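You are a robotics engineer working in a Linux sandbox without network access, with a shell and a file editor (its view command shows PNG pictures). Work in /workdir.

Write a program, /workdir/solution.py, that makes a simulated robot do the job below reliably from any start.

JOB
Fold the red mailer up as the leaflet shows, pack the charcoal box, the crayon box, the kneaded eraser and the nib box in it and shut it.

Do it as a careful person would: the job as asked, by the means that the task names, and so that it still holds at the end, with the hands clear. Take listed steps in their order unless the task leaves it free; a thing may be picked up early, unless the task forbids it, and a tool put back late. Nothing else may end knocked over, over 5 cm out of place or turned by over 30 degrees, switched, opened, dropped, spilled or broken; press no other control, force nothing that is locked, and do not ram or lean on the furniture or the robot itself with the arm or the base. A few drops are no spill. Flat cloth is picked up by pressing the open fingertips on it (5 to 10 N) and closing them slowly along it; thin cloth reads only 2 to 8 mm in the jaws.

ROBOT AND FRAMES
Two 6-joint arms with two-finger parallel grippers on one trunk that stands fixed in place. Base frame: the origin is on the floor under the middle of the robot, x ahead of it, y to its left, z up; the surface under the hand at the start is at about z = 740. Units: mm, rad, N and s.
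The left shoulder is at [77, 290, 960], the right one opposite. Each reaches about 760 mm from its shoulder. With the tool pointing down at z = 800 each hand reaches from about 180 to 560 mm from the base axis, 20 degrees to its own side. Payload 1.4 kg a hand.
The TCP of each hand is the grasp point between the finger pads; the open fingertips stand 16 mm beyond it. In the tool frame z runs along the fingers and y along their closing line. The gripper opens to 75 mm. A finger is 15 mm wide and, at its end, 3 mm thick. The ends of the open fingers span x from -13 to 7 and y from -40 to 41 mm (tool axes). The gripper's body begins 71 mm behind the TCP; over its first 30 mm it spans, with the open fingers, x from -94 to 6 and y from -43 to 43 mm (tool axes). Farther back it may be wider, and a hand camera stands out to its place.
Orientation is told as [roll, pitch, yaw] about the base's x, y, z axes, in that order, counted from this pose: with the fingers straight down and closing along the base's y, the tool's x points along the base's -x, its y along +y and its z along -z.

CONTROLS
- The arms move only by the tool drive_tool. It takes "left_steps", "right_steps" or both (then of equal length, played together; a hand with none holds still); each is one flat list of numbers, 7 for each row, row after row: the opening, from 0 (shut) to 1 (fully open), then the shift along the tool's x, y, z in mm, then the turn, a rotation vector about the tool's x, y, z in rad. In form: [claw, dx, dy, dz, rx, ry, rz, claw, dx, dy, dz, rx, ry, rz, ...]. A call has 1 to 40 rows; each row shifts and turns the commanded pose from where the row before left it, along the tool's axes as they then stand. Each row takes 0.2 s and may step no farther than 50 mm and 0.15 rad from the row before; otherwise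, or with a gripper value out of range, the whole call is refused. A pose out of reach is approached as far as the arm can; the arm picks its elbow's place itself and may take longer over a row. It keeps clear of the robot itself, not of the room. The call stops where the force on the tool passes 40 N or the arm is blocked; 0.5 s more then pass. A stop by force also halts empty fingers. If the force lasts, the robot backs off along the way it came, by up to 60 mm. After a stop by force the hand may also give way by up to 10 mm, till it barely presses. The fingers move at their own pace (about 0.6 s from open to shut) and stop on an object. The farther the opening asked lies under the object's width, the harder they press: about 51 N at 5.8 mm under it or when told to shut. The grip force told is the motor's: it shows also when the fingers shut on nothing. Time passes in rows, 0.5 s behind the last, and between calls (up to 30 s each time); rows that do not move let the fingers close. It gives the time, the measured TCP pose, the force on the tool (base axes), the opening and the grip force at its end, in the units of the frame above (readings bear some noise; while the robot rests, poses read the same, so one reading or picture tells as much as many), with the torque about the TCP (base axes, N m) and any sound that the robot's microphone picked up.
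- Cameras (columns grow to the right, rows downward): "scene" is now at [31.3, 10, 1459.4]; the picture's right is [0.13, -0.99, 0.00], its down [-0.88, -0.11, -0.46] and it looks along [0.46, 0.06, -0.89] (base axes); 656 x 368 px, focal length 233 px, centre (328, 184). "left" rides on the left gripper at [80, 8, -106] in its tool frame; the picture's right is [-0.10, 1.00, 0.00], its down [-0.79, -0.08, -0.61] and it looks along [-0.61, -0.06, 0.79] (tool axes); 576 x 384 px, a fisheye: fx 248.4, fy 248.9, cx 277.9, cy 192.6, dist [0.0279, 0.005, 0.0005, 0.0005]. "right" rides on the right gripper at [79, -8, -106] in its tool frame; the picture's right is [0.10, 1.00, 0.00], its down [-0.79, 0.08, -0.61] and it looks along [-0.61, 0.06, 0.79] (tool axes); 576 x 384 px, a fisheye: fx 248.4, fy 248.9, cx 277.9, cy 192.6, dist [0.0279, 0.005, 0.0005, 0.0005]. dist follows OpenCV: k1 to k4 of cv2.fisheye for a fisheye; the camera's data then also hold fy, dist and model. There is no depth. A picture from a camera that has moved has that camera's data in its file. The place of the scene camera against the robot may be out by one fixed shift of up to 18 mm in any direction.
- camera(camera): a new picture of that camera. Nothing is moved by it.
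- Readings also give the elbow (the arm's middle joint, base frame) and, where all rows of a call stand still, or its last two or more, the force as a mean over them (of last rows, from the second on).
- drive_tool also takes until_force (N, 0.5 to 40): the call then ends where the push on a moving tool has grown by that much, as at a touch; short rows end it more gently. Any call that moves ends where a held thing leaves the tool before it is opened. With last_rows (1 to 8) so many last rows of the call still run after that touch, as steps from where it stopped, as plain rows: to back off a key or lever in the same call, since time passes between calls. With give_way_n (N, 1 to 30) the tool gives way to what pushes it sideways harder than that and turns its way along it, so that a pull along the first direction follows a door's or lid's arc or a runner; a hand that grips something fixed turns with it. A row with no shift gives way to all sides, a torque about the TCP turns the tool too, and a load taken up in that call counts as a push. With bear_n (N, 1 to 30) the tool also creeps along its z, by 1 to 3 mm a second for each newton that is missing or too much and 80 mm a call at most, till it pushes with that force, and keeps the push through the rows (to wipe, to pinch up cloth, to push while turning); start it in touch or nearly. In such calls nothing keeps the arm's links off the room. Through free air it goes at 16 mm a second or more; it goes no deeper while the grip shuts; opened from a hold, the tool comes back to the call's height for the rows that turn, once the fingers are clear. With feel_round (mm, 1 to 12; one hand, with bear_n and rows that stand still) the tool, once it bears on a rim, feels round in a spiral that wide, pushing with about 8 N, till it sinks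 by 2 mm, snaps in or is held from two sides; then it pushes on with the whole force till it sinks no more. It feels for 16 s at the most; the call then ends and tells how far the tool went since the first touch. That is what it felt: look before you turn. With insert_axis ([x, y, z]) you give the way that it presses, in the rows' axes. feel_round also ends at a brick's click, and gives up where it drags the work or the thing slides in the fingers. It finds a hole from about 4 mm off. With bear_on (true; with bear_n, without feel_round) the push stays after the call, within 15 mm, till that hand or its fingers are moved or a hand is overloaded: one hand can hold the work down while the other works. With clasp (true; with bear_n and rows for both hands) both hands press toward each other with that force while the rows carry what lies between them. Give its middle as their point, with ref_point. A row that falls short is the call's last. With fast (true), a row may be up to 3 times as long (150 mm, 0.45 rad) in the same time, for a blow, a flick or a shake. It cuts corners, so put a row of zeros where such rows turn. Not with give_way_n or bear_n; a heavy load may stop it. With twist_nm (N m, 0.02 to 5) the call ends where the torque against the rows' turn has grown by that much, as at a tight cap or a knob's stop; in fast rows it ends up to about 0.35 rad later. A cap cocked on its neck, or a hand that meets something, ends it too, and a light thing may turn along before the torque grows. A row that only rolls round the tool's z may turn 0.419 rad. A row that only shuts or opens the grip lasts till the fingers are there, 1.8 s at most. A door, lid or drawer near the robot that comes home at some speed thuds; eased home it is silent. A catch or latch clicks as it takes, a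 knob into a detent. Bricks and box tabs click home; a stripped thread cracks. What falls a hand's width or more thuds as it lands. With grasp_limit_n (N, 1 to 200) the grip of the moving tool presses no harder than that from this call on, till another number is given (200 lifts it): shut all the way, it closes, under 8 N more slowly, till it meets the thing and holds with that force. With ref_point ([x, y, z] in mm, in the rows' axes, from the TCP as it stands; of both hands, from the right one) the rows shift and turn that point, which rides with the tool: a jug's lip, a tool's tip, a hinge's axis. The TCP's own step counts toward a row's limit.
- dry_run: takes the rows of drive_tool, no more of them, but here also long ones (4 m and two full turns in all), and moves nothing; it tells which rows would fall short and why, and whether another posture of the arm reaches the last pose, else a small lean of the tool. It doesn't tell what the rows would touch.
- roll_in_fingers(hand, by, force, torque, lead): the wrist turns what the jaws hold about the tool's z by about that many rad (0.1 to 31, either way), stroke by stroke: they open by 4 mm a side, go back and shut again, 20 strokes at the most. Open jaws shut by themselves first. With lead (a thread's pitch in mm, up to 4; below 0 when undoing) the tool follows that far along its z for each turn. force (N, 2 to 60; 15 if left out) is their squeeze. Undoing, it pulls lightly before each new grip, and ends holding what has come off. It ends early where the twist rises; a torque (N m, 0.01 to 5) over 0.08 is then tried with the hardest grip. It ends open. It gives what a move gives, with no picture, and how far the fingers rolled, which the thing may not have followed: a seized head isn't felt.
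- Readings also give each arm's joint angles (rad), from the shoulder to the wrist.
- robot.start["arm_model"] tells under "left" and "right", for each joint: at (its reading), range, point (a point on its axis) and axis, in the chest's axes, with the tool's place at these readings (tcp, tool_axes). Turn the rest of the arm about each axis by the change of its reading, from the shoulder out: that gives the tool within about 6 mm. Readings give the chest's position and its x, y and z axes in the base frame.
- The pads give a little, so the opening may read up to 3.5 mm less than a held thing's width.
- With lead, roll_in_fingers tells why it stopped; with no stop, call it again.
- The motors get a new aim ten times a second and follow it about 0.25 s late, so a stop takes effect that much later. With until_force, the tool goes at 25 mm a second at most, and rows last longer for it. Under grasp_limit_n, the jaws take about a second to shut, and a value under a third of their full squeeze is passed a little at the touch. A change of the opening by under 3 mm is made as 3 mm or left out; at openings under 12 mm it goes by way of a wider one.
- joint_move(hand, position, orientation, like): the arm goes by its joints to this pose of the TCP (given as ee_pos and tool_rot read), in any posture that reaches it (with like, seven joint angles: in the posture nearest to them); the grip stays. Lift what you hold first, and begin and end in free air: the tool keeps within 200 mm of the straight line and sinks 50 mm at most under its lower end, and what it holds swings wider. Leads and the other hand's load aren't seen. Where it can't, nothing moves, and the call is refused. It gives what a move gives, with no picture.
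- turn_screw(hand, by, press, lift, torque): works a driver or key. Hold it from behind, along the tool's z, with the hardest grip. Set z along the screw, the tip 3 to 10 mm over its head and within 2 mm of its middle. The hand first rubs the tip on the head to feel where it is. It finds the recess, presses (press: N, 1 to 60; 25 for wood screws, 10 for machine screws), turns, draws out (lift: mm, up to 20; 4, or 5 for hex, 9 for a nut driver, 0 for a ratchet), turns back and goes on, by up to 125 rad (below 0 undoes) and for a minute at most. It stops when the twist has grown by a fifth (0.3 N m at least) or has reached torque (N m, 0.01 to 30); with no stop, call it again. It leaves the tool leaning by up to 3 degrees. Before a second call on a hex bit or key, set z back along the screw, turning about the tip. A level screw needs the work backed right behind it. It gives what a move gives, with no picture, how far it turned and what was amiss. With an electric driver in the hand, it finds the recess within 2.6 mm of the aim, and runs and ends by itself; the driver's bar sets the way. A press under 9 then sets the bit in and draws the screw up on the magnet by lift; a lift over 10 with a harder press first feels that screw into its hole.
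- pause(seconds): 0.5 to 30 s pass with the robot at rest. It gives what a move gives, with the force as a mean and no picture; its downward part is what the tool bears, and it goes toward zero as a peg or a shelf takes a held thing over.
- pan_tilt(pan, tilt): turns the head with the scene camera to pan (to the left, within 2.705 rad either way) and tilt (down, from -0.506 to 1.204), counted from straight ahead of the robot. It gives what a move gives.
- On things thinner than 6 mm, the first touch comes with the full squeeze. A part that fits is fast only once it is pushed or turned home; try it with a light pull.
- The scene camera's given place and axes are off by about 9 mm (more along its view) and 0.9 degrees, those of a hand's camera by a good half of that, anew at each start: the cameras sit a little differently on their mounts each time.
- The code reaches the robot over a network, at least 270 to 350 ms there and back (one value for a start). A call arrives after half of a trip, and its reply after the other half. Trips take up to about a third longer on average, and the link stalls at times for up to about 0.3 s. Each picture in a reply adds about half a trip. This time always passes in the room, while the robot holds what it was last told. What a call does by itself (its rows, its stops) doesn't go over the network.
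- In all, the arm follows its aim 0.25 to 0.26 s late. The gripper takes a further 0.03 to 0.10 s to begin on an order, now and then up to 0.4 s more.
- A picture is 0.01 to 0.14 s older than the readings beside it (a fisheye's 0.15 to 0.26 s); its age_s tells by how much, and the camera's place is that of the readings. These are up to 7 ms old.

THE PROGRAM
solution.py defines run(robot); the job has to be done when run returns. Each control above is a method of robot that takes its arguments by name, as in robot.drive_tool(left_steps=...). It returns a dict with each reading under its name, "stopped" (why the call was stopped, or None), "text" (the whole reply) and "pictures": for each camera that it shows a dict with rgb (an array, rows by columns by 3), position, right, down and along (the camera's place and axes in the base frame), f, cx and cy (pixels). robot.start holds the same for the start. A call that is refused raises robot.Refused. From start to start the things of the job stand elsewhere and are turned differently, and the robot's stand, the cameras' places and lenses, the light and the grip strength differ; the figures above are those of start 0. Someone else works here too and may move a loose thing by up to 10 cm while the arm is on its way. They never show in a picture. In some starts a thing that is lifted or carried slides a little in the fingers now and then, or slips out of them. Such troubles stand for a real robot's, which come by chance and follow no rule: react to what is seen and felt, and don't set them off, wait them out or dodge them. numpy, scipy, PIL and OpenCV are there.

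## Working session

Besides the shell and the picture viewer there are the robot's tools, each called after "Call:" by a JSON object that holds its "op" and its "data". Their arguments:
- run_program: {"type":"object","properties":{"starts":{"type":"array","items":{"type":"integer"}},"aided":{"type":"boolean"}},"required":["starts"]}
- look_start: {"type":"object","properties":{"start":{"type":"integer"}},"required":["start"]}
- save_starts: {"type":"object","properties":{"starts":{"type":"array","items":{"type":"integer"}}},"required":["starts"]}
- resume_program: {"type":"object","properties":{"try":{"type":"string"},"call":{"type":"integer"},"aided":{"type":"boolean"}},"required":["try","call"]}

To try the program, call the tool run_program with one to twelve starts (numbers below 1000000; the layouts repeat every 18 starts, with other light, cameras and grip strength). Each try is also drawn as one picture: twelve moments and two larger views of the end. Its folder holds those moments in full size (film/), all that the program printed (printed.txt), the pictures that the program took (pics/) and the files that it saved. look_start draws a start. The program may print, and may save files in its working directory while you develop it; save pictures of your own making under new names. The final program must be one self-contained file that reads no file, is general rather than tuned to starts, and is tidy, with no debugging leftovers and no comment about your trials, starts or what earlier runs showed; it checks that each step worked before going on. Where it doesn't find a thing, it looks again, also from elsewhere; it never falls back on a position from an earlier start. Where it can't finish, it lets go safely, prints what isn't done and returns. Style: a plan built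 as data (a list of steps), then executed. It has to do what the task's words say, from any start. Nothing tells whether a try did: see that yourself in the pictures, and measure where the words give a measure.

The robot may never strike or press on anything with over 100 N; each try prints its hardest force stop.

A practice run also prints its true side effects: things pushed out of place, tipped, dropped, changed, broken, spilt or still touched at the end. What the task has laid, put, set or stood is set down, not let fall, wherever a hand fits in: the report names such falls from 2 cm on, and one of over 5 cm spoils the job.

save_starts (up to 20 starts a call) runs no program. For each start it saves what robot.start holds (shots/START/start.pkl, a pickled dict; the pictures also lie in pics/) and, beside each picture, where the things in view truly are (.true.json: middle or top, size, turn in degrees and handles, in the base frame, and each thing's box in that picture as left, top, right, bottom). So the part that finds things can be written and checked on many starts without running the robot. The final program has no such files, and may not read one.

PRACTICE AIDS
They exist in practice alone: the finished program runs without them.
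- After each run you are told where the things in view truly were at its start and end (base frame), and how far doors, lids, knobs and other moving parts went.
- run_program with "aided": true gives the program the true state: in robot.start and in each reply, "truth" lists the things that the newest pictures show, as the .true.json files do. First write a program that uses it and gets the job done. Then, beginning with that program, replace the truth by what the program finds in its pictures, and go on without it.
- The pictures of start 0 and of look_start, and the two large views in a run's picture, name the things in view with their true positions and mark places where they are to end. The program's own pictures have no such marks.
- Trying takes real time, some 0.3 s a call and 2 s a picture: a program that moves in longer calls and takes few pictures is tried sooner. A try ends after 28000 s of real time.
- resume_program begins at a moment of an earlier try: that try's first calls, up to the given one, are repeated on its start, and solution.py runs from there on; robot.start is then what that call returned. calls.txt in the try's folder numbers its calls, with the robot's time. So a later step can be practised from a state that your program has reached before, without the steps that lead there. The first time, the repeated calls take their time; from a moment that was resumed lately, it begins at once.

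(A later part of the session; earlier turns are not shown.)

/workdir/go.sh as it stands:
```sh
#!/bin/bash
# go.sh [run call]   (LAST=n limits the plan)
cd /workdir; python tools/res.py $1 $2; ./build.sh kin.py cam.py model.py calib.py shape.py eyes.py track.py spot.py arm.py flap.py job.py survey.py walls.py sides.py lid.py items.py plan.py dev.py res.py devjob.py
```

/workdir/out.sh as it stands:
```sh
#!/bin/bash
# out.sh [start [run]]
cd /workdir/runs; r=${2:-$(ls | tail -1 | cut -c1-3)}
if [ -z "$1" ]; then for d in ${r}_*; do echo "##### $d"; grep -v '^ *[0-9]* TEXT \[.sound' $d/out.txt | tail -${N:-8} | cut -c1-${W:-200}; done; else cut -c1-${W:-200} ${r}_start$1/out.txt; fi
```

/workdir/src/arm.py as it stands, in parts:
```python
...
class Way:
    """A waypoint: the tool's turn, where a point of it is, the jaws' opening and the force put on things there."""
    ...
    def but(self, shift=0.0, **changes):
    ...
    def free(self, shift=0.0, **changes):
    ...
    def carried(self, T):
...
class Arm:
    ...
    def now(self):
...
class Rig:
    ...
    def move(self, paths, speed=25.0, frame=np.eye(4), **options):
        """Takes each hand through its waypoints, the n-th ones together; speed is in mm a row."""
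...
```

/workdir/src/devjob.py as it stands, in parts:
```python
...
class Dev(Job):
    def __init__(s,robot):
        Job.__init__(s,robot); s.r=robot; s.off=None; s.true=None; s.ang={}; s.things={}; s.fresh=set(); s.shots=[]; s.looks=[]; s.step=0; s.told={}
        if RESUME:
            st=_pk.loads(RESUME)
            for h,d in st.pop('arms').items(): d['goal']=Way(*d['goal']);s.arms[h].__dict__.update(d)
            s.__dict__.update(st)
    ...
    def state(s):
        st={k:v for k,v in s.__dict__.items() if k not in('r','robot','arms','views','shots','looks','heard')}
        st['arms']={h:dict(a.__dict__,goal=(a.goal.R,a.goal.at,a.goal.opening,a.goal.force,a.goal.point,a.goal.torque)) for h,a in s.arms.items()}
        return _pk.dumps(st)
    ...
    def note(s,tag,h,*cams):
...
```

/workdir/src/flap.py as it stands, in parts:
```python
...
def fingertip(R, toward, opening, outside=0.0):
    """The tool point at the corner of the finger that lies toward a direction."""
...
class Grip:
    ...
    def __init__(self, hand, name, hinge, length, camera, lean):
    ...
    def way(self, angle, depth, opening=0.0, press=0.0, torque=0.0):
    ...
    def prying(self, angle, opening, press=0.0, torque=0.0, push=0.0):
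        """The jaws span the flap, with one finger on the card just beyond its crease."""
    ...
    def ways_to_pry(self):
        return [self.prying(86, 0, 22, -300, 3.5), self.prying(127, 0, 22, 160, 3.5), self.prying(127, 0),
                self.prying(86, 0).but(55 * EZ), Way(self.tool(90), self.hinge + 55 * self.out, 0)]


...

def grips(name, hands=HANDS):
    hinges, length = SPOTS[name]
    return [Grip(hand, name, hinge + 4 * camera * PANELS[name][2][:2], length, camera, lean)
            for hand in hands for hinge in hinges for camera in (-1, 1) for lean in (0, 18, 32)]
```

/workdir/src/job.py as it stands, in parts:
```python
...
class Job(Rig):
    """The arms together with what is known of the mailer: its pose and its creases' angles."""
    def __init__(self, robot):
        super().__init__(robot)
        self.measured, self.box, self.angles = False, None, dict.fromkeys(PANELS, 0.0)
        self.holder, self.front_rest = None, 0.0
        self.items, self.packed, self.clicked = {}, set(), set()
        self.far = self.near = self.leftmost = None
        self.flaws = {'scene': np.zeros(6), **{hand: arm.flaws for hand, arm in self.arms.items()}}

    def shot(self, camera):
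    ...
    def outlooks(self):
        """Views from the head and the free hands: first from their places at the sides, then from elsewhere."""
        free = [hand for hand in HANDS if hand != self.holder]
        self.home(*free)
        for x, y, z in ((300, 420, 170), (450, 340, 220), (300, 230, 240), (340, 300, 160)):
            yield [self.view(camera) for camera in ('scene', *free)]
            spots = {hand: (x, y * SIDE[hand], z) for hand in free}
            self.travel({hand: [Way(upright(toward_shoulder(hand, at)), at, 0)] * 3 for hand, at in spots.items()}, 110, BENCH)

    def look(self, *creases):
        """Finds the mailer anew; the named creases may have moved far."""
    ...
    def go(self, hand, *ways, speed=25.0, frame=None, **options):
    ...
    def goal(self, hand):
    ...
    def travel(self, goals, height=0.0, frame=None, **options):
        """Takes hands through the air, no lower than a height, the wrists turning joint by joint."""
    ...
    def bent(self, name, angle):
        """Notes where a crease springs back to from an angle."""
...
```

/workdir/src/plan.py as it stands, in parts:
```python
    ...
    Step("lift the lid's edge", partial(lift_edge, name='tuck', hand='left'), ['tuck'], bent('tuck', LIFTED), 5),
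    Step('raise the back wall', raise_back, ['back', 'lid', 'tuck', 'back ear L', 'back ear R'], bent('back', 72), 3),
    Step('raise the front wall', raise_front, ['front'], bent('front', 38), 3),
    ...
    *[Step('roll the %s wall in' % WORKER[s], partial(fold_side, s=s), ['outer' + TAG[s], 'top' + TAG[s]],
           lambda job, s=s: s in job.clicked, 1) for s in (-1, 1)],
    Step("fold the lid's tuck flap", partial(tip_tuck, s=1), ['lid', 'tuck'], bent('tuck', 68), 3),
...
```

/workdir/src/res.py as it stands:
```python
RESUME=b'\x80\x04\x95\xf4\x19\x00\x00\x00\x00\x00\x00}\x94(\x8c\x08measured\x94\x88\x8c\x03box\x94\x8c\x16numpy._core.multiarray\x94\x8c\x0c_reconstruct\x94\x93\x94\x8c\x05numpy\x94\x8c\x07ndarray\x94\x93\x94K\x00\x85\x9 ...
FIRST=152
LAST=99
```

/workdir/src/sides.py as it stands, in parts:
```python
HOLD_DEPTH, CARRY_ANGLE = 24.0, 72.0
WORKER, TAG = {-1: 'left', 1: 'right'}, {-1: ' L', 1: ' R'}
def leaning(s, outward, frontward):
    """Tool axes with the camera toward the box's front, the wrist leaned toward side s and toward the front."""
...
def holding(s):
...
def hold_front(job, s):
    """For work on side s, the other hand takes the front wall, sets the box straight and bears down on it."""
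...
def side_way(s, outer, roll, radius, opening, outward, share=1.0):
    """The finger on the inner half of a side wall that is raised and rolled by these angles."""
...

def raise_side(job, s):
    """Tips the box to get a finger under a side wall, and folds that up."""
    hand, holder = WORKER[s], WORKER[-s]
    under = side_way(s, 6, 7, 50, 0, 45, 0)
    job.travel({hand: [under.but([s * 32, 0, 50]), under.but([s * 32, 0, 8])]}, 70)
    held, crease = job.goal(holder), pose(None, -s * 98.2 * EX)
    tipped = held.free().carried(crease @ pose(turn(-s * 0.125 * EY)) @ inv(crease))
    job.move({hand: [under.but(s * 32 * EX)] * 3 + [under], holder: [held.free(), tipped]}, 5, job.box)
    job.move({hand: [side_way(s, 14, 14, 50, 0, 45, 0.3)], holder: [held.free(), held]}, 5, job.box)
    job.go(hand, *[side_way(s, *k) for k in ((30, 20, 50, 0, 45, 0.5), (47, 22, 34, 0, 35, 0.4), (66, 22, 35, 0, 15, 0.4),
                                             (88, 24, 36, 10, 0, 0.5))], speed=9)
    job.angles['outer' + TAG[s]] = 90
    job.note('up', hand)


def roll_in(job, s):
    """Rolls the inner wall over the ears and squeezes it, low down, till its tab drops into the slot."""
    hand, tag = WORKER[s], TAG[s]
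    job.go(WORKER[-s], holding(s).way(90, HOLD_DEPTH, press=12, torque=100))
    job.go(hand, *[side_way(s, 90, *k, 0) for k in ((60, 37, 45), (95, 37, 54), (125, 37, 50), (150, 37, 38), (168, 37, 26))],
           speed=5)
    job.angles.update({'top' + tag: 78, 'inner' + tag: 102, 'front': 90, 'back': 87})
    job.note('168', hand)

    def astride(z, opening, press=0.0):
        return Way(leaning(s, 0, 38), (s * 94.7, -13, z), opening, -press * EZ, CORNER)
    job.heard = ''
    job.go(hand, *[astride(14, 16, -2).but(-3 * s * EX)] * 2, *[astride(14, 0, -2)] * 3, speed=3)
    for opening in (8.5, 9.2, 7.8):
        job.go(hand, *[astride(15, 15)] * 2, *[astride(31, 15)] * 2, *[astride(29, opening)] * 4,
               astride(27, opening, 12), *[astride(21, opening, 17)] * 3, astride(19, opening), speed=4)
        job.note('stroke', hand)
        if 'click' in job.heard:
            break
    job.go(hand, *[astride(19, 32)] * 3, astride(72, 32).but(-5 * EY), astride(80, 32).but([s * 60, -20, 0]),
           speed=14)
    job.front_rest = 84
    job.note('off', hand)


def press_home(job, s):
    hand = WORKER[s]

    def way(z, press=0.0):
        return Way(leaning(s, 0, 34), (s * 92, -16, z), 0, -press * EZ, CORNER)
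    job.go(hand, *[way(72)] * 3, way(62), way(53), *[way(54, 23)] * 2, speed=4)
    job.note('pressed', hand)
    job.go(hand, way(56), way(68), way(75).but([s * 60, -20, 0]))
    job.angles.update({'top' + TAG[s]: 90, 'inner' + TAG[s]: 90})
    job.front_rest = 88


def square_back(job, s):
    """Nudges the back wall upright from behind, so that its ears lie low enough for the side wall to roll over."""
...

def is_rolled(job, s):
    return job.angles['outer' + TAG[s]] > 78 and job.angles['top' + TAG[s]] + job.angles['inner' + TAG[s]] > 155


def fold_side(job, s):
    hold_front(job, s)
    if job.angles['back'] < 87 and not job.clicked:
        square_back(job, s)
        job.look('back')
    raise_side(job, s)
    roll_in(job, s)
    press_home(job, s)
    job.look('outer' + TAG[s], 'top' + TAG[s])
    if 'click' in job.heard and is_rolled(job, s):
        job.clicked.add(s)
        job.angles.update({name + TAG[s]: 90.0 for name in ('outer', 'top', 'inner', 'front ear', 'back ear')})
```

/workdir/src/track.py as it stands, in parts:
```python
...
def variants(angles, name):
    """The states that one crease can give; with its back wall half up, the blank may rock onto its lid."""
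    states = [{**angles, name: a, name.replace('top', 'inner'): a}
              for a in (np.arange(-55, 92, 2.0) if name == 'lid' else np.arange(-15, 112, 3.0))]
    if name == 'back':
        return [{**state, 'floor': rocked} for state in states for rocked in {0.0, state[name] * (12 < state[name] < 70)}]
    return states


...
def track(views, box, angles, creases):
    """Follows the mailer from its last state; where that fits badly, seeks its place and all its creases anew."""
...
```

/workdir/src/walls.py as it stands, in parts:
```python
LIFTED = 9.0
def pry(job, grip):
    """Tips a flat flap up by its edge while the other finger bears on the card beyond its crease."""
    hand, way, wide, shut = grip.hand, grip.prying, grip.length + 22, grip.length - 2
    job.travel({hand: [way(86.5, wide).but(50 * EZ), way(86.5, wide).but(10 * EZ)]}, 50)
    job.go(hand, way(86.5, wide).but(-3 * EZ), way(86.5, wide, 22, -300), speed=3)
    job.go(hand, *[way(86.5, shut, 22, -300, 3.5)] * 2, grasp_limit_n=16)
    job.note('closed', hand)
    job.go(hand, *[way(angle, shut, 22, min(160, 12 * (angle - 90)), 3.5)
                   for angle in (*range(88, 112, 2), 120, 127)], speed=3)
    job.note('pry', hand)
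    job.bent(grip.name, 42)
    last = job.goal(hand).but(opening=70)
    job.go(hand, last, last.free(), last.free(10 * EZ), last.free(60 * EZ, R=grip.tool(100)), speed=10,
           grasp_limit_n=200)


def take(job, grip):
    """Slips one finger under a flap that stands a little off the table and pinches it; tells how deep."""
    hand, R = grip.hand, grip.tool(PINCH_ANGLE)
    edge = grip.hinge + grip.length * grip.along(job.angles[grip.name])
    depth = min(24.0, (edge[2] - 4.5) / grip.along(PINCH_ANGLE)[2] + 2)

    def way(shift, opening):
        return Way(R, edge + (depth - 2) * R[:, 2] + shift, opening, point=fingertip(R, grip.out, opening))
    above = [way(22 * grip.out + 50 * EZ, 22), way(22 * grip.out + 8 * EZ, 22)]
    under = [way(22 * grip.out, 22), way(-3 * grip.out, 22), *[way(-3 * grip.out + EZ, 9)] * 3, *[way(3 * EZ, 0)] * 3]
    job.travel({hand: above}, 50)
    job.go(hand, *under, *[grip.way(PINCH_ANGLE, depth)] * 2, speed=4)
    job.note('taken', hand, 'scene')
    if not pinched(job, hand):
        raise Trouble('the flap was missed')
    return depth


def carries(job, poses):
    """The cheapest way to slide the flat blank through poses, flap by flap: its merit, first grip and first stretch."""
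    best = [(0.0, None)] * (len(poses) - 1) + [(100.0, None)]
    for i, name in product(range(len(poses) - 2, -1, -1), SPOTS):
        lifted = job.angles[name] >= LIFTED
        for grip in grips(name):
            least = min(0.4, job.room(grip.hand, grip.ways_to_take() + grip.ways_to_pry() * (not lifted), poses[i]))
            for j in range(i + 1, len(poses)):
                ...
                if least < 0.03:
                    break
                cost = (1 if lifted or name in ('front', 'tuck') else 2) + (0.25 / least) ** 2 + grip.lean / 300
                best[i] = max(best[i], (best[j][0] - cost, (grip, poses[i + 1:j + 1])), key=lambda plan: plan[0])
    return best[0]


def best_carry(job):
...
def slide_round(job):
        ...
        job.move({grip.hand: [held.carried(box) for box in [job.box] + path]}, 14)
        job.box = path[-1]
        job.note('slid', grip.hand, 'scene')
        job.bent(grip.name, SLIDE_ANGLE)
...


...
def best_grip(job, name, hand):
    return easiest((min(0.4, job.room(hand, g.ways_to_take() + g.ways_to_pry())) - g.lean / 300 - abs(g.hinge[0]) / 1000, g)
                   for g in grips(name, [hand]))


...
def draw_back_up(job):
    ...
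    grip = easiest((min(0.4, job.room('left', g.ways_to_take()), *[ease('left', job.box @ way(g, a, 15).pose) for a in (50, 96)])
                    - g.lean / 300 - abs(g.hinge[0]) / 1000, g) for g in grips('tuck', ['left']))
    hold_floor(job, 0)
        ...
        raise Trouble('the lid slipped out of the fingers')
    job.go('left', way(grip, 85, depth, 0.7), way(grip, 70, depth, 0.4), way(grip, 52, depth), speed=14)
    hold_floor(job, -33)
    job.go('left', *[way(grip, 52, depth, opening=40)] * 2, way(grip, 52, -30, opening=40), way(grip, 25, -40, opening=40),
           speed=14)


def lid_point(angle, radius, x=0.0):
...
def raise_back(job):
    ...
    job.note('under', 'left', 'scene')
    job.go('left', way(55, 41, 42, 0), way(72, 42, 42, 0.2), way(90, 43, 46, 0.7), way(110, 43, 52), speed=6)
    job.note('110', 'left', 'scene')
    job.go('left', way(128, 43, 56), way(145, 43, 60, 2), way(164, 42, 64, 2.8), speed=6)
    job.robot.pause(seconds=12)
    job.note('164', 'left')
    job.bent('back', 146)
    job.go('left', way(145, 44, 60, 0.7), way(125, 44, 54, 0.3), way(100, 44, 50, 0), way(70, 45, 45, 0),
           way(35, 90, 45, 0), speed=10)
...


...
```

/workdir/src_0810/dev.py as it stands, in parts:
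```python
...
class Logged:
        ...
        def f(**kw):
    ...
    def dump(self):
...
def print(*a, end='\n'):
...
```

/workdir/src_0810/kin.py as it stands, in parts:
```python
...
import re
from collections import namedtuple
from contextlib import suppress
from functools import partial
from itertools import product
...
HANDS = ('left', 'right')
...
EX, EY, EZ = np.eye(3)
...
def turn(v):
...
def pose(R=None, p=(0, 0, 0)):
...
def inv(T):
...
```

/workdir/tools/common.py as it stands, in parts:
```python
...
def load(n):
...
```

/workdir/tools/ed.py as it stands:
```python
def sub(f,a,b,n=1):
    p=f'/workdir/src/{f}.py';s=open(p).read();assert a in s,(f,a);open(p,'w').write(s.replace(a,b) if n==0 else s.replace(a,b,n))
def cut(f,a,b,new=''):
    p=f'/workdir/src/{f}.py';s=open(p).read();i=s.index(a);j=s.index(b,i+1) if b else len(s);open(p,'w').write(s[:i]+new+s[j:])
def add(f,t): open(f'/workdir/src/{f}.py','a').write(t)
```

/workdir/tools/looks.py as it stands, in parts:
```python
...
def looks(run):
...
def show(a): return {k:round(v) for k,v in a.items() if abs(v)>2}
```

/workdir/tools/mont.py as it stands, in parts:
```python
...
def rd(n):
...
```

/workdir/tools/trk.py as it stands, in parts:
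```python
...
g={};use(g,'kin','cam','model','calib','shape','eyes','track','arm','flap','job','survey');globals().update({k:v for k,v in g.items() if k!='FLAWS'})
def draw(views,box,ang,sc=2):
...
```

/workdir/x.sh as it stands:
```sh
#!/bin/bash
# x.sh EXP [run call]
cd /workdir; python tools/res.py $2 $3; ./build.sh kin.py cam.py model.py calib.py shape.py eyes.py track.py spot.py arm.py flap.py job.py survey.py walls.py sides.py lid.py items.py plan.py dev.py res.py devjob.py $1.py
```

```bash
cd /workdir && python - <<'E'
import sys;sys.path.insert(0,'tools')
from ed import *
sub('devjob','        Job.__init__(s,robot);','''        if RESUME: robot.start['pictures']={h:dict(position=[0,0,0],right=[1,0,0],down=[0,1,0],along=[0,0,1]) for h in HANDS}
        Job.__init__(s,robot);''')
E
grep -A3 "def camera_pose" src/cam.py; ./x.sh exp4 79/16 152
```

```text
def camera_pose(picture):
    u, _, vt = np.linalg.svd(np.column_stack([picture['right'], picture['down'], picture['along']]))
    return pose(u @ vt, picture['position'])
```

Call:
{"op": "resume_program", "data": {"try": "079_start16", "call": 152, "aided": true}}

```text
start 16: the program ran to its end; ended at 1517 s after 486 calls; force stops 1, the hardest at 42 N; side effects: none; picture: runs/084_start16/film.png
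truly, at the start (base frame, mm): red mailer middle [329.0, -65.0, 741.0], turned -67.0 degrees; charcoal box middle [449.0, 250.0, 748.0], turned 47.0 degrees; red mailer inside top [333.0, -64.0, 743.0], turned -67.0 degrees; crayon box middle [503.0, -308.0, 748.0], turned 82.0 degrees; kneaded eraser middle [566.0, 144.0, 748.0], turned -131.0 degrees; nib box middle [347.0, -343.0, 748.0], turned 138.0 degrees; red mailer right front ear middle [305.0, -203.0, 741.0], turned to -0.0 degrees (shut 90.0, open 0.0); red mailer front wall middle [258.0, -96.0, 741.0], turned to 0.0 degrees (shut 90.0, open 0.0); red mailer right outer wall middle [378.0, -180.0, 741.0], turned to -0.0 degrees (shut 90.0, open 0.0); red mailer right wall top middle [390.0, -208.0, 741.0], turned to -0.0 degrees (shut 90.0, open 0.0); red mailer right inner wall middle [402.0, -234.0, 741.0], turned to 0.0 degrees (shut 90.0, open 0.0); red mailer right back ear middle [446.0, -143.0, 741.0], turned to 0.0 degrees (shut 90.0, open 0.0); red mailer back wall middle [401.0, -35.0, 741.0], turned to -0.0 degrees (shut 90.0, open 0.0); red mailer left front ear middle [213.0, 12.0, 741.0], turned to -0.0 degrees (shut 90.0, open 0.0); red mailer left outer wall middle [280.0, 50.0, 741.0], turned to -0.0 degrees (shut 90.0, open 0.0); red mailer right lid wing middle [514.0, -102.0, 741.0], turned to 0.0 degrees (shut 90.0, open 0.0)
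truly, at the end (base frame, mm): red mailer middle [217.0, -298.0, 742.0], turned -26.0 degrees; charcoal box middle [459.0, 294.0, 748.0], turned -1.0 degrees; red mailer inside top [219.0, -294.0, 743.0], turned -26.0 degrees; crayon box middle [522.0, -327.0, 748.0], turned -1.0 degrees; kneaded eraser middle [566.0, 144.0, 748.0], turned -131.0 degrees; nib box middle [322.0, -427.0, 748.0], turned 169.0 degrees; red mailer right back ear middle [356.0, -280.0, 742.0], turned to 0.2 degrees (shut 90.0, open 0.0); red mailer right outer wall middle [329.0, -352.0, 742.0], turned to 0.0 degrees (shut 90.0, open 0.0); red mailer right wall top middle [356.0, -365.0, 742.0], turned to 0.0 degrees (shut 90.0, open 0.0); red mailer right inner wall middle [382.0, -378.0, 742.0], turned to 0.0 degrees (shut 90.0, open 0.0); red mailer right lid wing middle [377.0, -203.0, 752.0], turned to 34.1 degrees (shut 90.0, open 0.0); red mailer right front ear middle [286.0, -416.0, 754.0], turned to 32.4 degrees (shut 90.0, open 0.0); red mailer back wall middle [251.0, -227.0, 742.0], turned to -0.0 degrees (shut 90.0, open 0.0); red mailer lid middle [284.0, -159.0, 742.0], turned to 0.0 degrees (shut 90.0, open 0.0); red mailer front wall middle [183.0, -368.0, 742.0], turned to 0.1 degrees (shut 90.0, open 0.0); red mailer tuck flap middle [316.0, -93.0, 742.0], turned to 0.0 degrees (shut 90.0, open 0.0)
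truly, parts that move: red mailer right front ear turns from 90 (shut) to 0 (open) degrees: -0 at the start, -0 to 33.3 on the way, 32.4 at the end; red mailer front wall turns from 90 (shut) to 0 (open) degrees: 0 at the start, 0 to 0.2 on the way, 0.1 at the end; red mailer right outer wall turns from 90 (shut) to 0 (open) degrees: -0 at the start, -0 to 0.2 on the way, 0 at the end; red mailer right wall top turns from 90 (shut) to 0 (open) degrees: -0 at the start, -0 to -0 on the way, 0 at the end; red mailer right inner wall turns from 90 (shut) to 0 (open) degrees: 0 at the start, 0 to 0 on the way, 0 at the end; red mailer right back ear turns from 90 (shut) to 0 (open) degrees: 0 at the start, 0 to 0.2 on the way, 0.2 at the end; red mailer back wall turns from 90 (shut) to 0 (open) degrees: -0 at the start, -0.1 to -0 on the way, -0 at the end; red mailer left front ear turns from 90 (shut) to 0 (open) degrees: -0 at the start, -0 to 0.2 on the way, 0.2 at the end
```

```bash
cd /workdir; sed -i 's/083/084/' tools/pryx.py; python tools/pryx.py | head -50
```

```text
48 0
[ 5  0  0  2 30 11  0]
sq {9.0: '11/13', 16.0: '14/14', 26.0: '18/21'}
press {14.0: '19/24', 22.0: '24/24'}
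tq {-480.0: '14/16', -300.0: '13/14', -120.0: '16/18'}
ramp {0.0: '23/24', 1.0: '20/24'}
push {1.0: '10/14', 3.5: '12/12', 6.5: '21/22'}
wait {2.0: '19/22', 7.0: '24/26'}
lean {18: '21/21', 32: '22/27'}
name {'tuck': '43/48'}
k {0: '6/7', 1: '5/7', 2: '5/7', 3: '5/5', 4: '7/7', 5: '7/7', 6: '7/7', 7: '1/1'}
26.0 14.0 -120.0 1.0 6.5 7.0 left tuck 32 0 -1.4 -2.7 6.2 0.0 16
9.0 14.0 -480.0 1.0 1.0 2.0 left tuck 32 1 8.2 -3.7 5.4 0.0 16
9.0 14.0 -120.0 1.0 1.0 2.0 left tuck 32 1 12.9 -2.2 9.4 0.2 16
26.0 14.0 -480.0 1.0 1.0 7.0 left tuck 32 2 -0.6 -2.7 8.7 0.3 16
26.0 14.0 -300.0 0.0 1.0 2.0 left tuck 32 2 8.7 -0.9 5.9 0.4 16
```

```bash
cd /workdir && cat > src/exp4.py <<'E'
def run(robot):
    robot=Logged(robot);job=Dev(robot)
    job.look();g=best_carry(job)[0];h,way,wide,shut=g.hand,g.prying,g.length+22,g.length-2
    try:
      for sq,push,stops in ((16,3.5,(98,104,110)),(16,3.5,(94,98,102,106,110)),(26,6,(110,)),(26,6,(110,))):
            job.travel({h:[way(86.5,wide).but(50*EZ),way(86.5,wide).but(10*EZ)]},50)
            job.go(h,way(86.5,wide).but(-3*EZ),way(86.5,wide,22,-300),speed=3)
            job.go(h,*[way(86.5,shut,22,-300,push)]*2,grasp_limit_n=sq)
            for a0,a1 in zip((86,)+stops,stops):
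                job.go(h,*[way(a,shut,22,min(160,12*(a-90)),push) for a in range(a0+2,a1+1,2)],speed=3)
                z=job.box[:3,:3].T@job.arms[h].now()[:3,2]
                job.note('%d %.1f gf %s'%(a1,np.degrees(np.arctan2(-z[2],-z@g.out)),robot.log[-1][2][h+'_grasp_force']),h)
            if job.ang[g.name]>15: break
            last=job.goal(h).but(opening=70);job.go(h,last,last.free(),last.free(10*EZ),last.free(50*EZ),speed=10,grasp_limit_n=200)
            job.shot(h);job.box=job.off@job.true
    finally: _pk.dump((job.shots,job.looks,job.flaws,job.off),open('shots.pkl','wb'))
E
./x.sh exp4 79/16 152
```

```text
(no output)
```

Call:
{"op": "resume_program", "data": {"try": "079_start16", "call": 152, "aided": true}}

```text
start 16: the program ran to its end; ended at 477 s after 34 calls; force stops 0; side effects: kit box lid is still touched; kit box flap is still touched; picture: runs/085_start16/film.png
truly, at the start (base frame, mm): red mailer middle [329.0, -65.0, 741.0], turned -67.0 degrees; charcoal box middle [449.0, 250.0, 748.0], turned 47.0 degrees; red mailer inside top [333.0, -64.0, 743.0], turned -67.0 degrees; crayon box middle [503.0, -308.0, 748.0], turned 82.0 degrees; kneaded eraser middle [566.0, 144.0, 748.0], turned -131.0 degrees; nib box middle [347.0, -343.0, 748.0], turned 138.0 degrees; red mailer right front ear middle [305.0, -203.0, 741.0], turned to -0.0 degrees (shut 90.0, open 0.0); red mailer front wall middle [258.0, -96.0, 741.0], turned to 0.0 degrees (shut 90.0, open 0.0); red mailer right outer wall middle [378.0, -180.0, 741.0], turned to -0.0 degrees (shut 90.0, open 0.0); red mailer right wall top middle [390.0, -208.0, 741.0], turned to -0.0 degrees (shut 90.0, open 0.0); red mailer right inner wall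 middle [402.0, -234.0, 741.0], turned to 0.0 degrees (shut 90.0, open 0.0); red mailer right back ear middle [446.0, -143.0, 741.0], turned to 0.0 degrees (shut 90.0, open 0.0); red mailer back wall middle [401.0, -35.0, 741.0], turned to -0.0 degrees (shut 90.0, open 0.0); red mailer left front ear middle [213.0, 12.0, 741.0], turned to -0.0 degrees (shut 90.0, open 0.0); red mailer left outer wall middle [280.0, 50.0, 741.0], turned to -0.0 degrees (shut 90.0, open 0.0); red mailer right lid wing middle [514.0, -102.0, 741.0], turned to 0.0 degrees (shut 90.0, open 0.0)
truly, at the end (base frame, mm): red mailer middle [342.0, -88.0, 742.0], turned -32.0 degrees; charcoal box middle [459.0, 294.0, 748.0], turned -1.0 degrees; red mailer inside top [344.0, -85.0, 743.0], turned -32.0 degrees; crayon box middle [522.0, -327.0, 748.0], turned -1.0 degrees; kneaded eraser middle [566.0, 144.0, 748.0], turned -131.0 degrees; nib box middle [348.0, -383.0, 748.0], turned -151.0 degrees; red mailer tuck flap middle [462.0, 103.0, 751.0], turned to 23.7 degrees (shut 90.0, open 0.0); red mailer lid middle [424.0, 43.0, 741.0], turned to -0.0 degrees (shut 90.0, open 0.0); red mailer left lid wing middle [335.0, 100.0, 742.0], turned to 0.1 degrees (shut 90.0, open 0.0); red mailer right lid wing middle [512.0, -11.0, 752.0], turned to 34.5 degrees (shut 90.0, open 0.0); red mailer back wall middle [384.0, -22.0, 742.0], turned to -0.0 degrees (shut 90.0, open 0.0); red mailer left back ear middle [284.0, 39.0, 742.0], turned to 0.1 degrees (shut 90.0, open 0.0); red mailer right back ear middle [482.0, -86.0, 742.0], turned to 0.1 degrees (shut 90.0, open 0.0); red mailer right front ear middle [398.0, -213.0, 754.0], turned to 33.3 degrees (shut 90.0, open 0.0); red mailer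 front wall middle [301.0, -154.0, 742.0], turned to 0.2 degrees (shut 90.0, open 0.0); red mailer left outer wall middle [236.0, -21.0, 742.0], turned to -0.0 degrees (shut 90.0, open 0.0)
truly, parts that move: red mailer right front ear turns from 90 (shut) to 0 (open) degrees: -0 at the start, -0 to 33.3 on the way, 33.3 at the end; red mailer front wall turns from 90 (shut) to 0 (open) degrees: 0 at the start, 0 to 0.2 on the way, 0.2 at the end; red mailer right outer wall turns from 90 (shut) to 0 (open) degrees: -0 at the start, -0 to -0 on the way, 0 at the end; red mailer right wall top turns from 90 (shut) to 0 (open) degrees: -0 at the start, -0 to -0 on the way, -0 at the end; red mailer right inner wall turns from 90 (shut) to 0 (open) degrees: 0 at the start, 0 to 0 on the way, -0 at the end; red mailer right back ear turns from 90 (shut) to 0 (open) degrees: 0 at the start, 0 to 0.1 on the way, 0.1 at the end; red mailer back wall turns from 90 (shut) to 0 (open) degrees: -0 at the start, -0 to -0 on the way, -0 at the end; red mailer left front ear turns from 90 (shut) to 0 (open) degrees: -0 at the start, -0 to 0.2 on the way, 0.2 at the end
```

```bash
cd /workdir && N=30 ./out.sh
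```

```text
##### 085_start16
 155 look q 0.92 moved [0 0 0]  | true [1 1 1]  
 159 98 96.0 gf 9.7 l off [ 2 -3 -1] F [  0  -2 -21] w 54.6 | true [0 2 1]  {'tuck': 12}
 161 104 102.4 gf 0.1 l off [ 1 -7 -2] F [ -1  -2 -21] w 45.0 | true [1 3 1]  {'tuck': 0}
 163 110 108.0 gf 0.0 l off [ 2 -7 -1] F [  0  -2 -21] w 44.7 | true [1 3 1]  
 170 94 91.9 gf 12.5 l off [ 1 -5  0] F [  0  -3 -22] w 58.8 | true [0 2 1]  {'tuck': 8}
 172 98 96.3 gf 10.1 l off [ 1 -5  0] F [  0  -2 -22] w 58.5 | true [0 2 1]  {'tuck': 13}
 174 102 99.6 gf 0.1 l off [ -1 -11  -2] F [  0  -2 -21] w 46.0 | true [-1  3  1]  {'tuck': 0}
 176 106 102.9 gf 0.1 l off [  0 -13  -1] F [  0  -1 -22] w 42.4 | true [-1  3  1]  
 178 110 107.2 gf 0.1 l off [  0 -13  -2] F [  0  -1 -22] w 42.1 | true [-1  3  1]  
 185 110 109.2 gf 8.5 l off [ 3 -2 -1] F [ -1  -5 -20] w 45.0 | true [1 1 1]  {'tuck': 24}
```

```bash
cd /workdir && cat >> tools/pryx.py <<'E'
print('====')
for sq in (9,16,26):
  for p in (1,3.5,6.5): print(sq,p,[(x['w'],x['w2'],x['gf'],int(x['wait']+9*x['ramp'])) for x in D if x['press']==22 and x['sq']==sq and x['push']==p])
E
python tools/pryx.py | sed -n '/====/,$p'; grep -v "^X" runs/084*/out.txt | cut -c1-120 | head
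```

```text
====
9 1 [(15.2, 12.9, 6.4, 16), (15.2, 12.9, 5.8, 2)]
9 3.5 [(14.5, 14.2, 7.1, 7), (13.7, 11.3, 5.9, 16)]
9 6.5 [(15.5, 14.7, 10.1, 16), (13.2, 12.6, 7.1, 2), (15.5, 13.4, 5.3, 2), (15.5, 9.8, 5.5, 2)]
16 1 [(15.0, 13.4, 11.8, 11), (10.3, 10.0, 11.7, 7)]
16 3.5 [(17.3, 16.5, 10.4, 7)]
16 6.5 [(12.9, 12.1, 10.9, 2), (11.9, 11.3, 10.3, 7), (13.4, 12.6, 10.4, 16)]
26 1 [(0.4, -0.1, 13.4, 7)]
26 3.5 [(1.5, 0.2, 16.7, 7), (0.7, -0.6, 13.4, 16)]
26 6.5 [(0.4, -0.6, 15.2, 16), (-0.4, -0.4, 19.8, 7), (2.0, 1.7, 15.4, 16), (3.5, 0.9, 16.8, 16), (3.3, 0.4, 15.7, 11), (0.9, 0.7, 15.3, 16), (3.8, -0.4, 15.0, 2)]
 155 look q 0.92 moved [0 0 0]  | true [1 1 1]  
 208 look q 0.86 moved [-1  0  0]  | true [1 0 0]  
 261 look q 0.85 moved [0 1 0]  | true [ 0 -1  0]  
 314 look q 0.83 moved [-1  1  0]  | true [1 0 0]  
 345 TEXT ['left hand out of reach, approached as far as the arm can: row 2 (row 2: the']
a move was cut short: out of reach
 360 TEXT ['left hand out of reach, approached as far as the arm can: row 12 (row 12: t']
a move was cut short: out of reach
 369 look q 0.82 moved [-1  0  0]  | true [ 1 -1  0]  
 422 look q 0.80 moved [-1  2  0]  | true [ 1 -2  0]  
```

```bash
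cd /workdir && python - <<'E'
import sys;sys.path.insert(0,'tools')
from ed import *
sub('kin','import namedtuple','import Counter, namedtuple');sub('kin','import partial','import cache, partial')
sub('flap','def grips(name, hands=HANDS):','@cache\ndef grips(name, hands=HANDS):')
sub('walls',"grips(name, [hand])","grips(name, (hand,))");sub('walls',"grips('tuck', ['left'])","grips('tuck', ('left',))")
sub('walls','grip.length + 22, grip.length - 2\n','grip.length + 22, grip.length - 3\n    job.misses[pry, grip] += 1\n')
sub('walls','22, -300, 3.5)] * 2, grasp_limit_n=16)','22, -300, 7)] * 2, grasp_limit_n=19)')
sub('walls','(angle - 90)), 3.5)','(angle - 90)), 7)');sub('flap','-300, 3.5), self.prying(127, 0, 22, 160, 3.5)','-300, 7), self.prying(127, 0, 22, 160, 7)')
sub('walls','''    job.travel({hand: above}, 50)''','''    job.misses[take, grip] += 1
    job.travel({hand: above}, 50)''')
sub('walls','''def carries(''','''def drawback(job, grip):
    """What speaks against a grip: the hand's lean, and how often it has failed."""
    return grip.lean / 300 + 0.1 * (job.misses[take, grip] + job.misses[pry, grip] * (job.angles[grip.name] < LIFTED))


def carries(''')
sub('walls',"+ (0.25 / least) ** 2 + grip.lean / 300","+ (0.25 / least) ** 2 + 4 * drawback(job, grip)")
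sub('walls',"- g.lean / 300 -","- drawback(job, g) -",0)
sub('walls',"        job.box = path[-1]\n","        job.box, job.misses[take, grip] = path[-1], 0\n")
sub('walls','''           speed=14)


def lid_point''','''           speed=14)
    job.angles.update(back=52, tuck=3)
    job.look('back', 'tuck')


def lid_point''')
sub('job',"if hand != self.holder]\n        self.home","if not self.arms[hand].goal.force.any()]\n        self.home")
cut('walls',"    job.go('left', way(55, 41","    job.robot.pause(seconds=12)",'''    job.go('left', way(55, 42, 42, 0), way(72, 44, 42, 0.3), way(90, 45, 46, 0.8), way(110, 47, 52, 1.2), speed=6)
    job.note('110', 'left', 'scene')
    job.go('left', way(126, 48, 56, 1.6), way(142, 48, 60, 2.2), way(160, 47, 64, 3.2), speed=6)
''')
sub('walls',"way(145, 44, 60, 0.7), way(125, 44, 54, 0.3), way(100, 44, 50, 0)","way(145, 47, 60, 0.7), way(125, 47, 54, 0.3), way(100, 46, 50, 0)")
sub('plan',"bent('back', 72), 3)","bent('back', 81), 4)")
sub('track',"np.arange(-15, 112, 3.0))]","np.arange(-15, 91 if name[:5] in ('outer', 'top L', 'top R') else 112, 3.0))]")
sub('job',"        self.items, self.packed","        self.misses = Counter()\n        self.items, self.packed")
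sub('devjob',"'looks','heard')","'looks','heard','misses')")
E
cat > /tmp/a.py <<'E'
import sys;sys.path.insert(0,'/workdir/tools')
from looks import *
R=[]
for r,n in (('79/4',302),('79/8',281),('79/16',410),('79/9',326),('78/13',170)):
    f,(b0,a0),cr,box,ang,true=looks(r)[n];V=f()
    q,b,a=track(V,b0,a0,cr);print(r,round(q,2),show(a));R.append(np.hstack(draw(V,b,a)[:2]))
cv2.imwrite('/workdir/pics/t.png',np.vstack([R[0],R[3]]))
E
rm pics/t.png;python /tmp/a.py
```

```text
79/4 0.89 {'front': 89, 'back': 88, 'front ear L': 86, 'back ear L': 85, 'outer L': 90, 'top L': 57, 'inner L': 57, 'front ear R': 81, 'back ear R': 83}
79/8 0.89 {'front': 90, 'back': 89, 'front ear L': 84, 'back ear L': 83, 'outer L': 90, 'top L': 57, 'inner L': 57, 'front ear R': 87, 'back ear R': 86}
79/16 0.85 {'front': 89, 'back': 88, 'front ear L': 82, 'back ear L': 82, 'outer L': 91, 'top L': 57, 'inner L': 57, 'front ear R': 84, 'back ear R': 86, 'wing R': 36}
79/9 0.88 {'front': 90, 'back': 82, 'front ear L': 86, 'back ear L': 86, 'outer L': 51, 'top L': 54, 'inner L': 54, 'front ear R': 84, 'back ear R': 79}
78/13 0.9 {'floor': 39, 'front': 18, 'back': 38, 'tuck': 2}
```

View /workdir/pics/t.png

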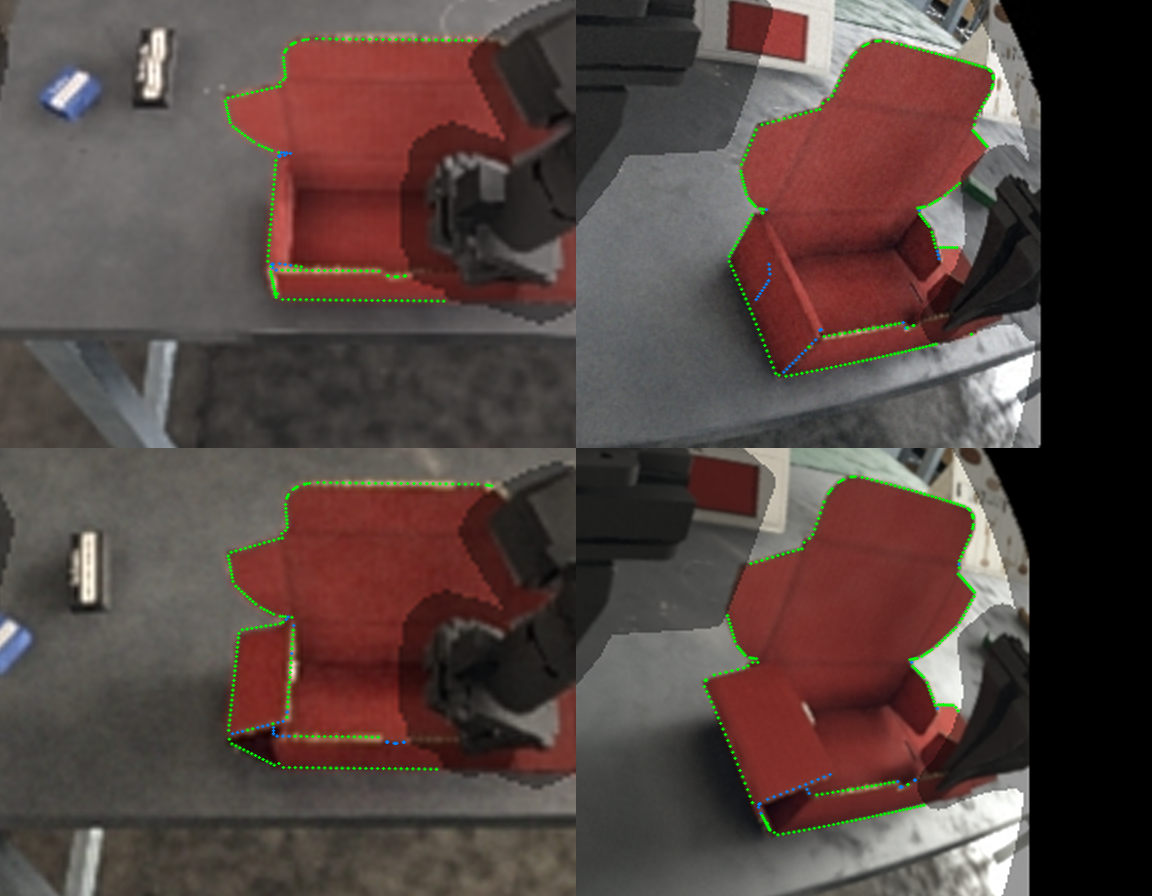

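```bash
cd /workdir && python - <<'E'
import sys;sys.path.insert(0,'tools')
from ed import *
cut('sides','def raise_side','    job.angles.update({\'top\' + tag: 78','''def get_under(job, s):
    """Tips the box to get a finger under a side wall that lies flat."""
    hand, holder = WORKER[s], WORKER[-s]
    under = side_way(s, 6, 7, 50, 0, 45, 0)
    job.travel({hand: [under.but([s * 32, 0, 50]), under.but([s * 32, 0, 8])]}, 70)
    held, crease = job.goal(holder), pose(None, -s * 98.2 * EX)
    tipped = held.free().carried(crease @ pose(turn(-s * 0.125 * EY)) @ inv(crease))
    job.move({hand: [under.but(s * 32 * EX)] * 3 + [under], holder: [held.free(), tipped]}, 5, job.box)
    job.move({hand: [side_way(s, 14, 14, 50, 0, 45, 0.3)], holder: [held.free(), held]}, 5, job.box)
    job.go(hand, side_way(s, 30, 20, 50, 0, 45, 0.5), speed=9)


def raise_side(job, s):
    """Folds a side wall up and its inner half over, from flat or from where it has sprung back to."""
    hand, outer, top = WORKER[s], job.angles['outer' + TAG[s]], job.angles['top' + TAG[s]]
    if outer > 25 and top > 40:
        R = leaning(s, 25, 38)
        way = Way(R, (s * 106, -12, 35), 45, point=fingertip(R, s * EX, 45))
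        job.travel({hand: [way.but([s * 88, 0, 30]), way.but(s * 88 * EX)]}, 70)
        job.go(hand, way, speed=6)
    else:
        if outer > 25:
            start = side_way(s, outer - 15, 0, 34, 0, 45, 0)
            job.travel({hand: [start.but([s * 45, 0, 30]), start.but(s * 45 * EX), start]}, 70)
        else:
            get_under(job, s)
        job.go(hand, *[side_way(s, *k) for k in ((47, 22, 34, 0, 35, 0.4), (66, 22, 35, 0, 15, 0.4), (88, 24, 36, 10, 0, 0.5))],
               speed=9)
        job.go(hand, side_way(s, 90, 60, 37, 45, 0), side_way(s, 90, 95, 37, 54, 0), speed=5)
    job.angles['outer' + TAG[s]] = 90
    job.note('up', hand, hand, 'scene')


def roll_in(job, s):
    """Rolls the inner wall over the ears and squeezes it, low down, till its tab drops into the slot."""
    hand, tag = WORKER[s], TAG[s]
    job.go(hand, *[side_way(s, 90, roll, 37, opening, 0) for roll, opening in ((125, 50), (150, 38), (168, 26))], speed=5)
''')
sub('sides',"    job.heard = ''\n","")
cut('sides','def is_rolled',None,'''def fold_side(job, s):
    hold_front(job, s)
    job.go(WORKER[-s], holding(s).way(90, HOLD_DEPTH, press=12, torque=100))
    if job.angles['back'] < 87 and not job.clicked:
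        square_back(job, s)
        job.look('back')
    raise_side(job, s)
    job.heard = ''
    roll_in(job, s)
    if 'click' in job.heard:
        press_home(job, s)
    job.look('outer' + TAG[s], 'top' + TAG[s])
    if 'click' in job.heard and job.angles['outer' + TAG[s]] > 78:
        job.clicked.add(s)
        job.angles.update({name + TAG[s]: 90.0 for name in ('outer', 'top', 'inner', 'front ear', 'back ear')})
        job.front_rest = 88
''')
sub('sides',"    job.front_rest = 84\n","");sub('sides',"'inner' + TAG[s]: 90})\n    job.front_rest = 88\n","'inner' + TAG[s]: 90})\n")
sub('plan',"s in job.clicked, 1)","s in job.clicked, 4)")
E
cat > tools/ser.py <<'E'
# ser.py run/start name lo hi : true angle over time
import sys;sys.path.insert(0,'/workdir/tools')
from common import *
L=pickle.load(open(rd(sys.argv[1])+'/log.pkl','rb'))[0];last=None
for i,l in enumerate(L):
    for t in l[2].get('truth',[]):
        if t['name']=='red mailer '+sys.argv[2] and int(sys.argv[3])<=i<=int(sys.argv[4]) and t['now']!=last: print('%d@%d:%.1f'%(i,l[2]['time_s'],t['now']),end=' ');last=t['now']
print()
E
python tools/ser.py 79/9 "back wall" 210 330; ./go.sh 79/9 326;  python tools/check.py 9 2>&1 | grep -v " card \| LID \|park:\|stand_aside" | cut -c1-200
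```

```text
210@544:54.3 212@547:103.5 214@551:138.8 215@564:139.7 217@568:81.7 218@572:79.4 224@593:78.0 231@608:77.9 239@628:77.3 240@630:77.1 247@646:77.0 260@687:75.2 266@700:75.1 267@702:75.0 275@722:75.1 288@763:74.8 299@793:82.3 303@802:81.8 324@862:82.2 330@875:81.0 
37 slide_round:1210/let_go:1220/play:747 ['right'] arms 99 upper upper stand 99 upper low 64 f-2 room 0.08 far -188
38 slide_round:1211/home:973/play:747 ['right'] arms 99 upper upper stand 99 upper low 119 f-2 room 0.04 far -193
102 fold_ear:1389/hold_front:1352/release_front:1370/play:747 ['left'] arms 99 upper upper stand 31 body low 87 f-2 room 0.04 far -494
ok 251 calls 836 s
```

Call:
{"op": "resume_program", "data": {"try": "079_start9", "call": 326, "aided": true}}

```text
start 9: the program ran to its end; ended at 1156 s after 121 calls; force stops 0; side effects: none; picture: runs/086_start9/film.png
truly, at the start (base frame, mm): red mailer middle [460.0, 33.0, 741.0], turned -61.0 degrees; charcoal box middle [580.0, 281.0, 748.0], turned 8.0 degrees; red mailer inside top [463.0, 35.0, 743.0], turned -61.0 degrees; crayon box middle [564.0, -234.0, 748.0], turned 174.0 degrees; kneaded eraser middle [702.0, 268.0, 748.0], turned -73.0 degrees; nib box middle [554.0, -408.0, 748.0], turned -143.0 degrees; red mailer left inner wall middle [371.0, 194.0, 741.0], turned to -0.0 degrees (shut 90.0, open 0.0); red mailer left wall top middle [385.0, 168.0, 741.0], turned to -0.0 degrees (shut 90.0, open 0.0); red mailer left outer wall middle [399.0, 142.0, 741.0], turned to -0.0 degrees (shut 90.0, open 0.0); red mailer left front ear middle [336.0, 98.0, 741.0], turned to -0.0 degrees (shut 90.0, open 0.0); red mailer right front ear middle [450.0, -107.0, 741.0], turned to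 -0.0 degrees (shut 90.0, open 0.0); red mailer left back ear middle [470.0, 173.0, 741.0], turned to 0.0 degrees (shut 90.0, open 0.0); red mailer front wall middle [392.0, -5.0, 741.0], turned to 0.0 degrees (shut 90.0, open 0.0); red mailer right outer wall middle [520.0, -76.0, 741.0], turned to -0.0 degrees (shut 90.0, open 0.0); red mailer right wall top middle [535.0, -103.0, 741.0], turned to -0.0 degrees (shut 90.0, open 0.0); red mailer left lid wing middle [544.0, 201.0, 741.0], turned to 0.0 degrees (shut 90.0, open 0.0)
truly, at the end (base frame, mm): red mailer middle [458.0, -4.0, 741.0], turned -90.0 degrees; charcoal box middle [580.0, 281.0, 748.0], turned 8.0 degrees; red mailer inside top [462.0, -4.0, 743.0], turned -90.0 degrees; crayon box middle [623.0, -294.0, 748.0], turned -150.0 degrees; kneaded eraser middle [501.0, 348.0, 748.0], turned -29.0 degrees; nib box middle [554.0, -408.0, 748.0], turned -143.0 degrees; red mailer right inner wall middle [459.0, -188.0, 742.0], turned to -0.0 degrees (shut 90.0, open 0.0); red mailer left wall top middle [458.0, 132.0, 783.0], turned to 18.4 degrees (shut 90.0, open 0.0); red mailer left inner wall middle [458.0, 114.0, 803.0], turned to 73.7 degrees (shut 90.0, open 0.0); red mailer right wall top middle [459.0, -159.0, 742.0], turned to 0.0 degrees (shut 90.0, open 0.0); red mailer right front ear middle [410.0, -102.0, 775.0], turned to 84.0 degrees (shut 90.0, open 0.0); red mailer left front ear middle [410.0, 92.0, 775.0], turned to 85.1 degrees (shut 90.0, open 0.0); red mailer right outer wall middle [458.0, -129.0, 742.0], turned to 0.4 degrees (shut 90.0, open 0.0); red mailer right lid wing middle [528.0, -110.0, 844.0], turned to 0.0 degrees (shut 90.0, open 0.0); red mailer left outer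 wall middle [458.0, 112.0, 761.0], turned to 46.5 degrees (shut 90.0, open 0.0); red mailer left lid wing middle [527.0, 102.0, 844.0], turned to -0.9 degrees (shut 90.0, open 0.0)
truly, parts that move: red mailer left inner wall turns from 90 (shut) to 0 (open) degrees: -0 at the start, -0 to 127 on the way, 73.7 at the end; red mailer left wall top turns from 90 (shut) to 0 (open) degrees: -0 at the start, -0.8 to 70.3 on the way, 18.4 at the end; red mailer left outer wall turns from 90 (shut) to 0 (open) degrees: -0 at the start, -0.1 to 91.4 on the way, 46.5 at the end; red mailer left front ear turns from 90 (shut) to 0 (open) degrees: -0 at the start, -0 to 148.3 on the way, 85.1 at the end; red mailer right front ear turns from 90 (shut) to 0 (open) degrees: -0 at the start, -0 to 146.7 on the way, 84 at the end; red mailer left back ear turns from 90 (shut) to 0 (open) degrees: 0 at the start, -10.5 to 147.1 on the way, 84.4 at the end; red mailer front wall turns from 90 (shut) to 0 (open) degrees: 0 at the start, -1.7 to 94.8 on the way, 54.1 at the end; red mailer right outer wall turns from 90 (shut) to 0 (open) degrees: -0 at the start, -0 to 7 on the way, 0.4 at the end
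```

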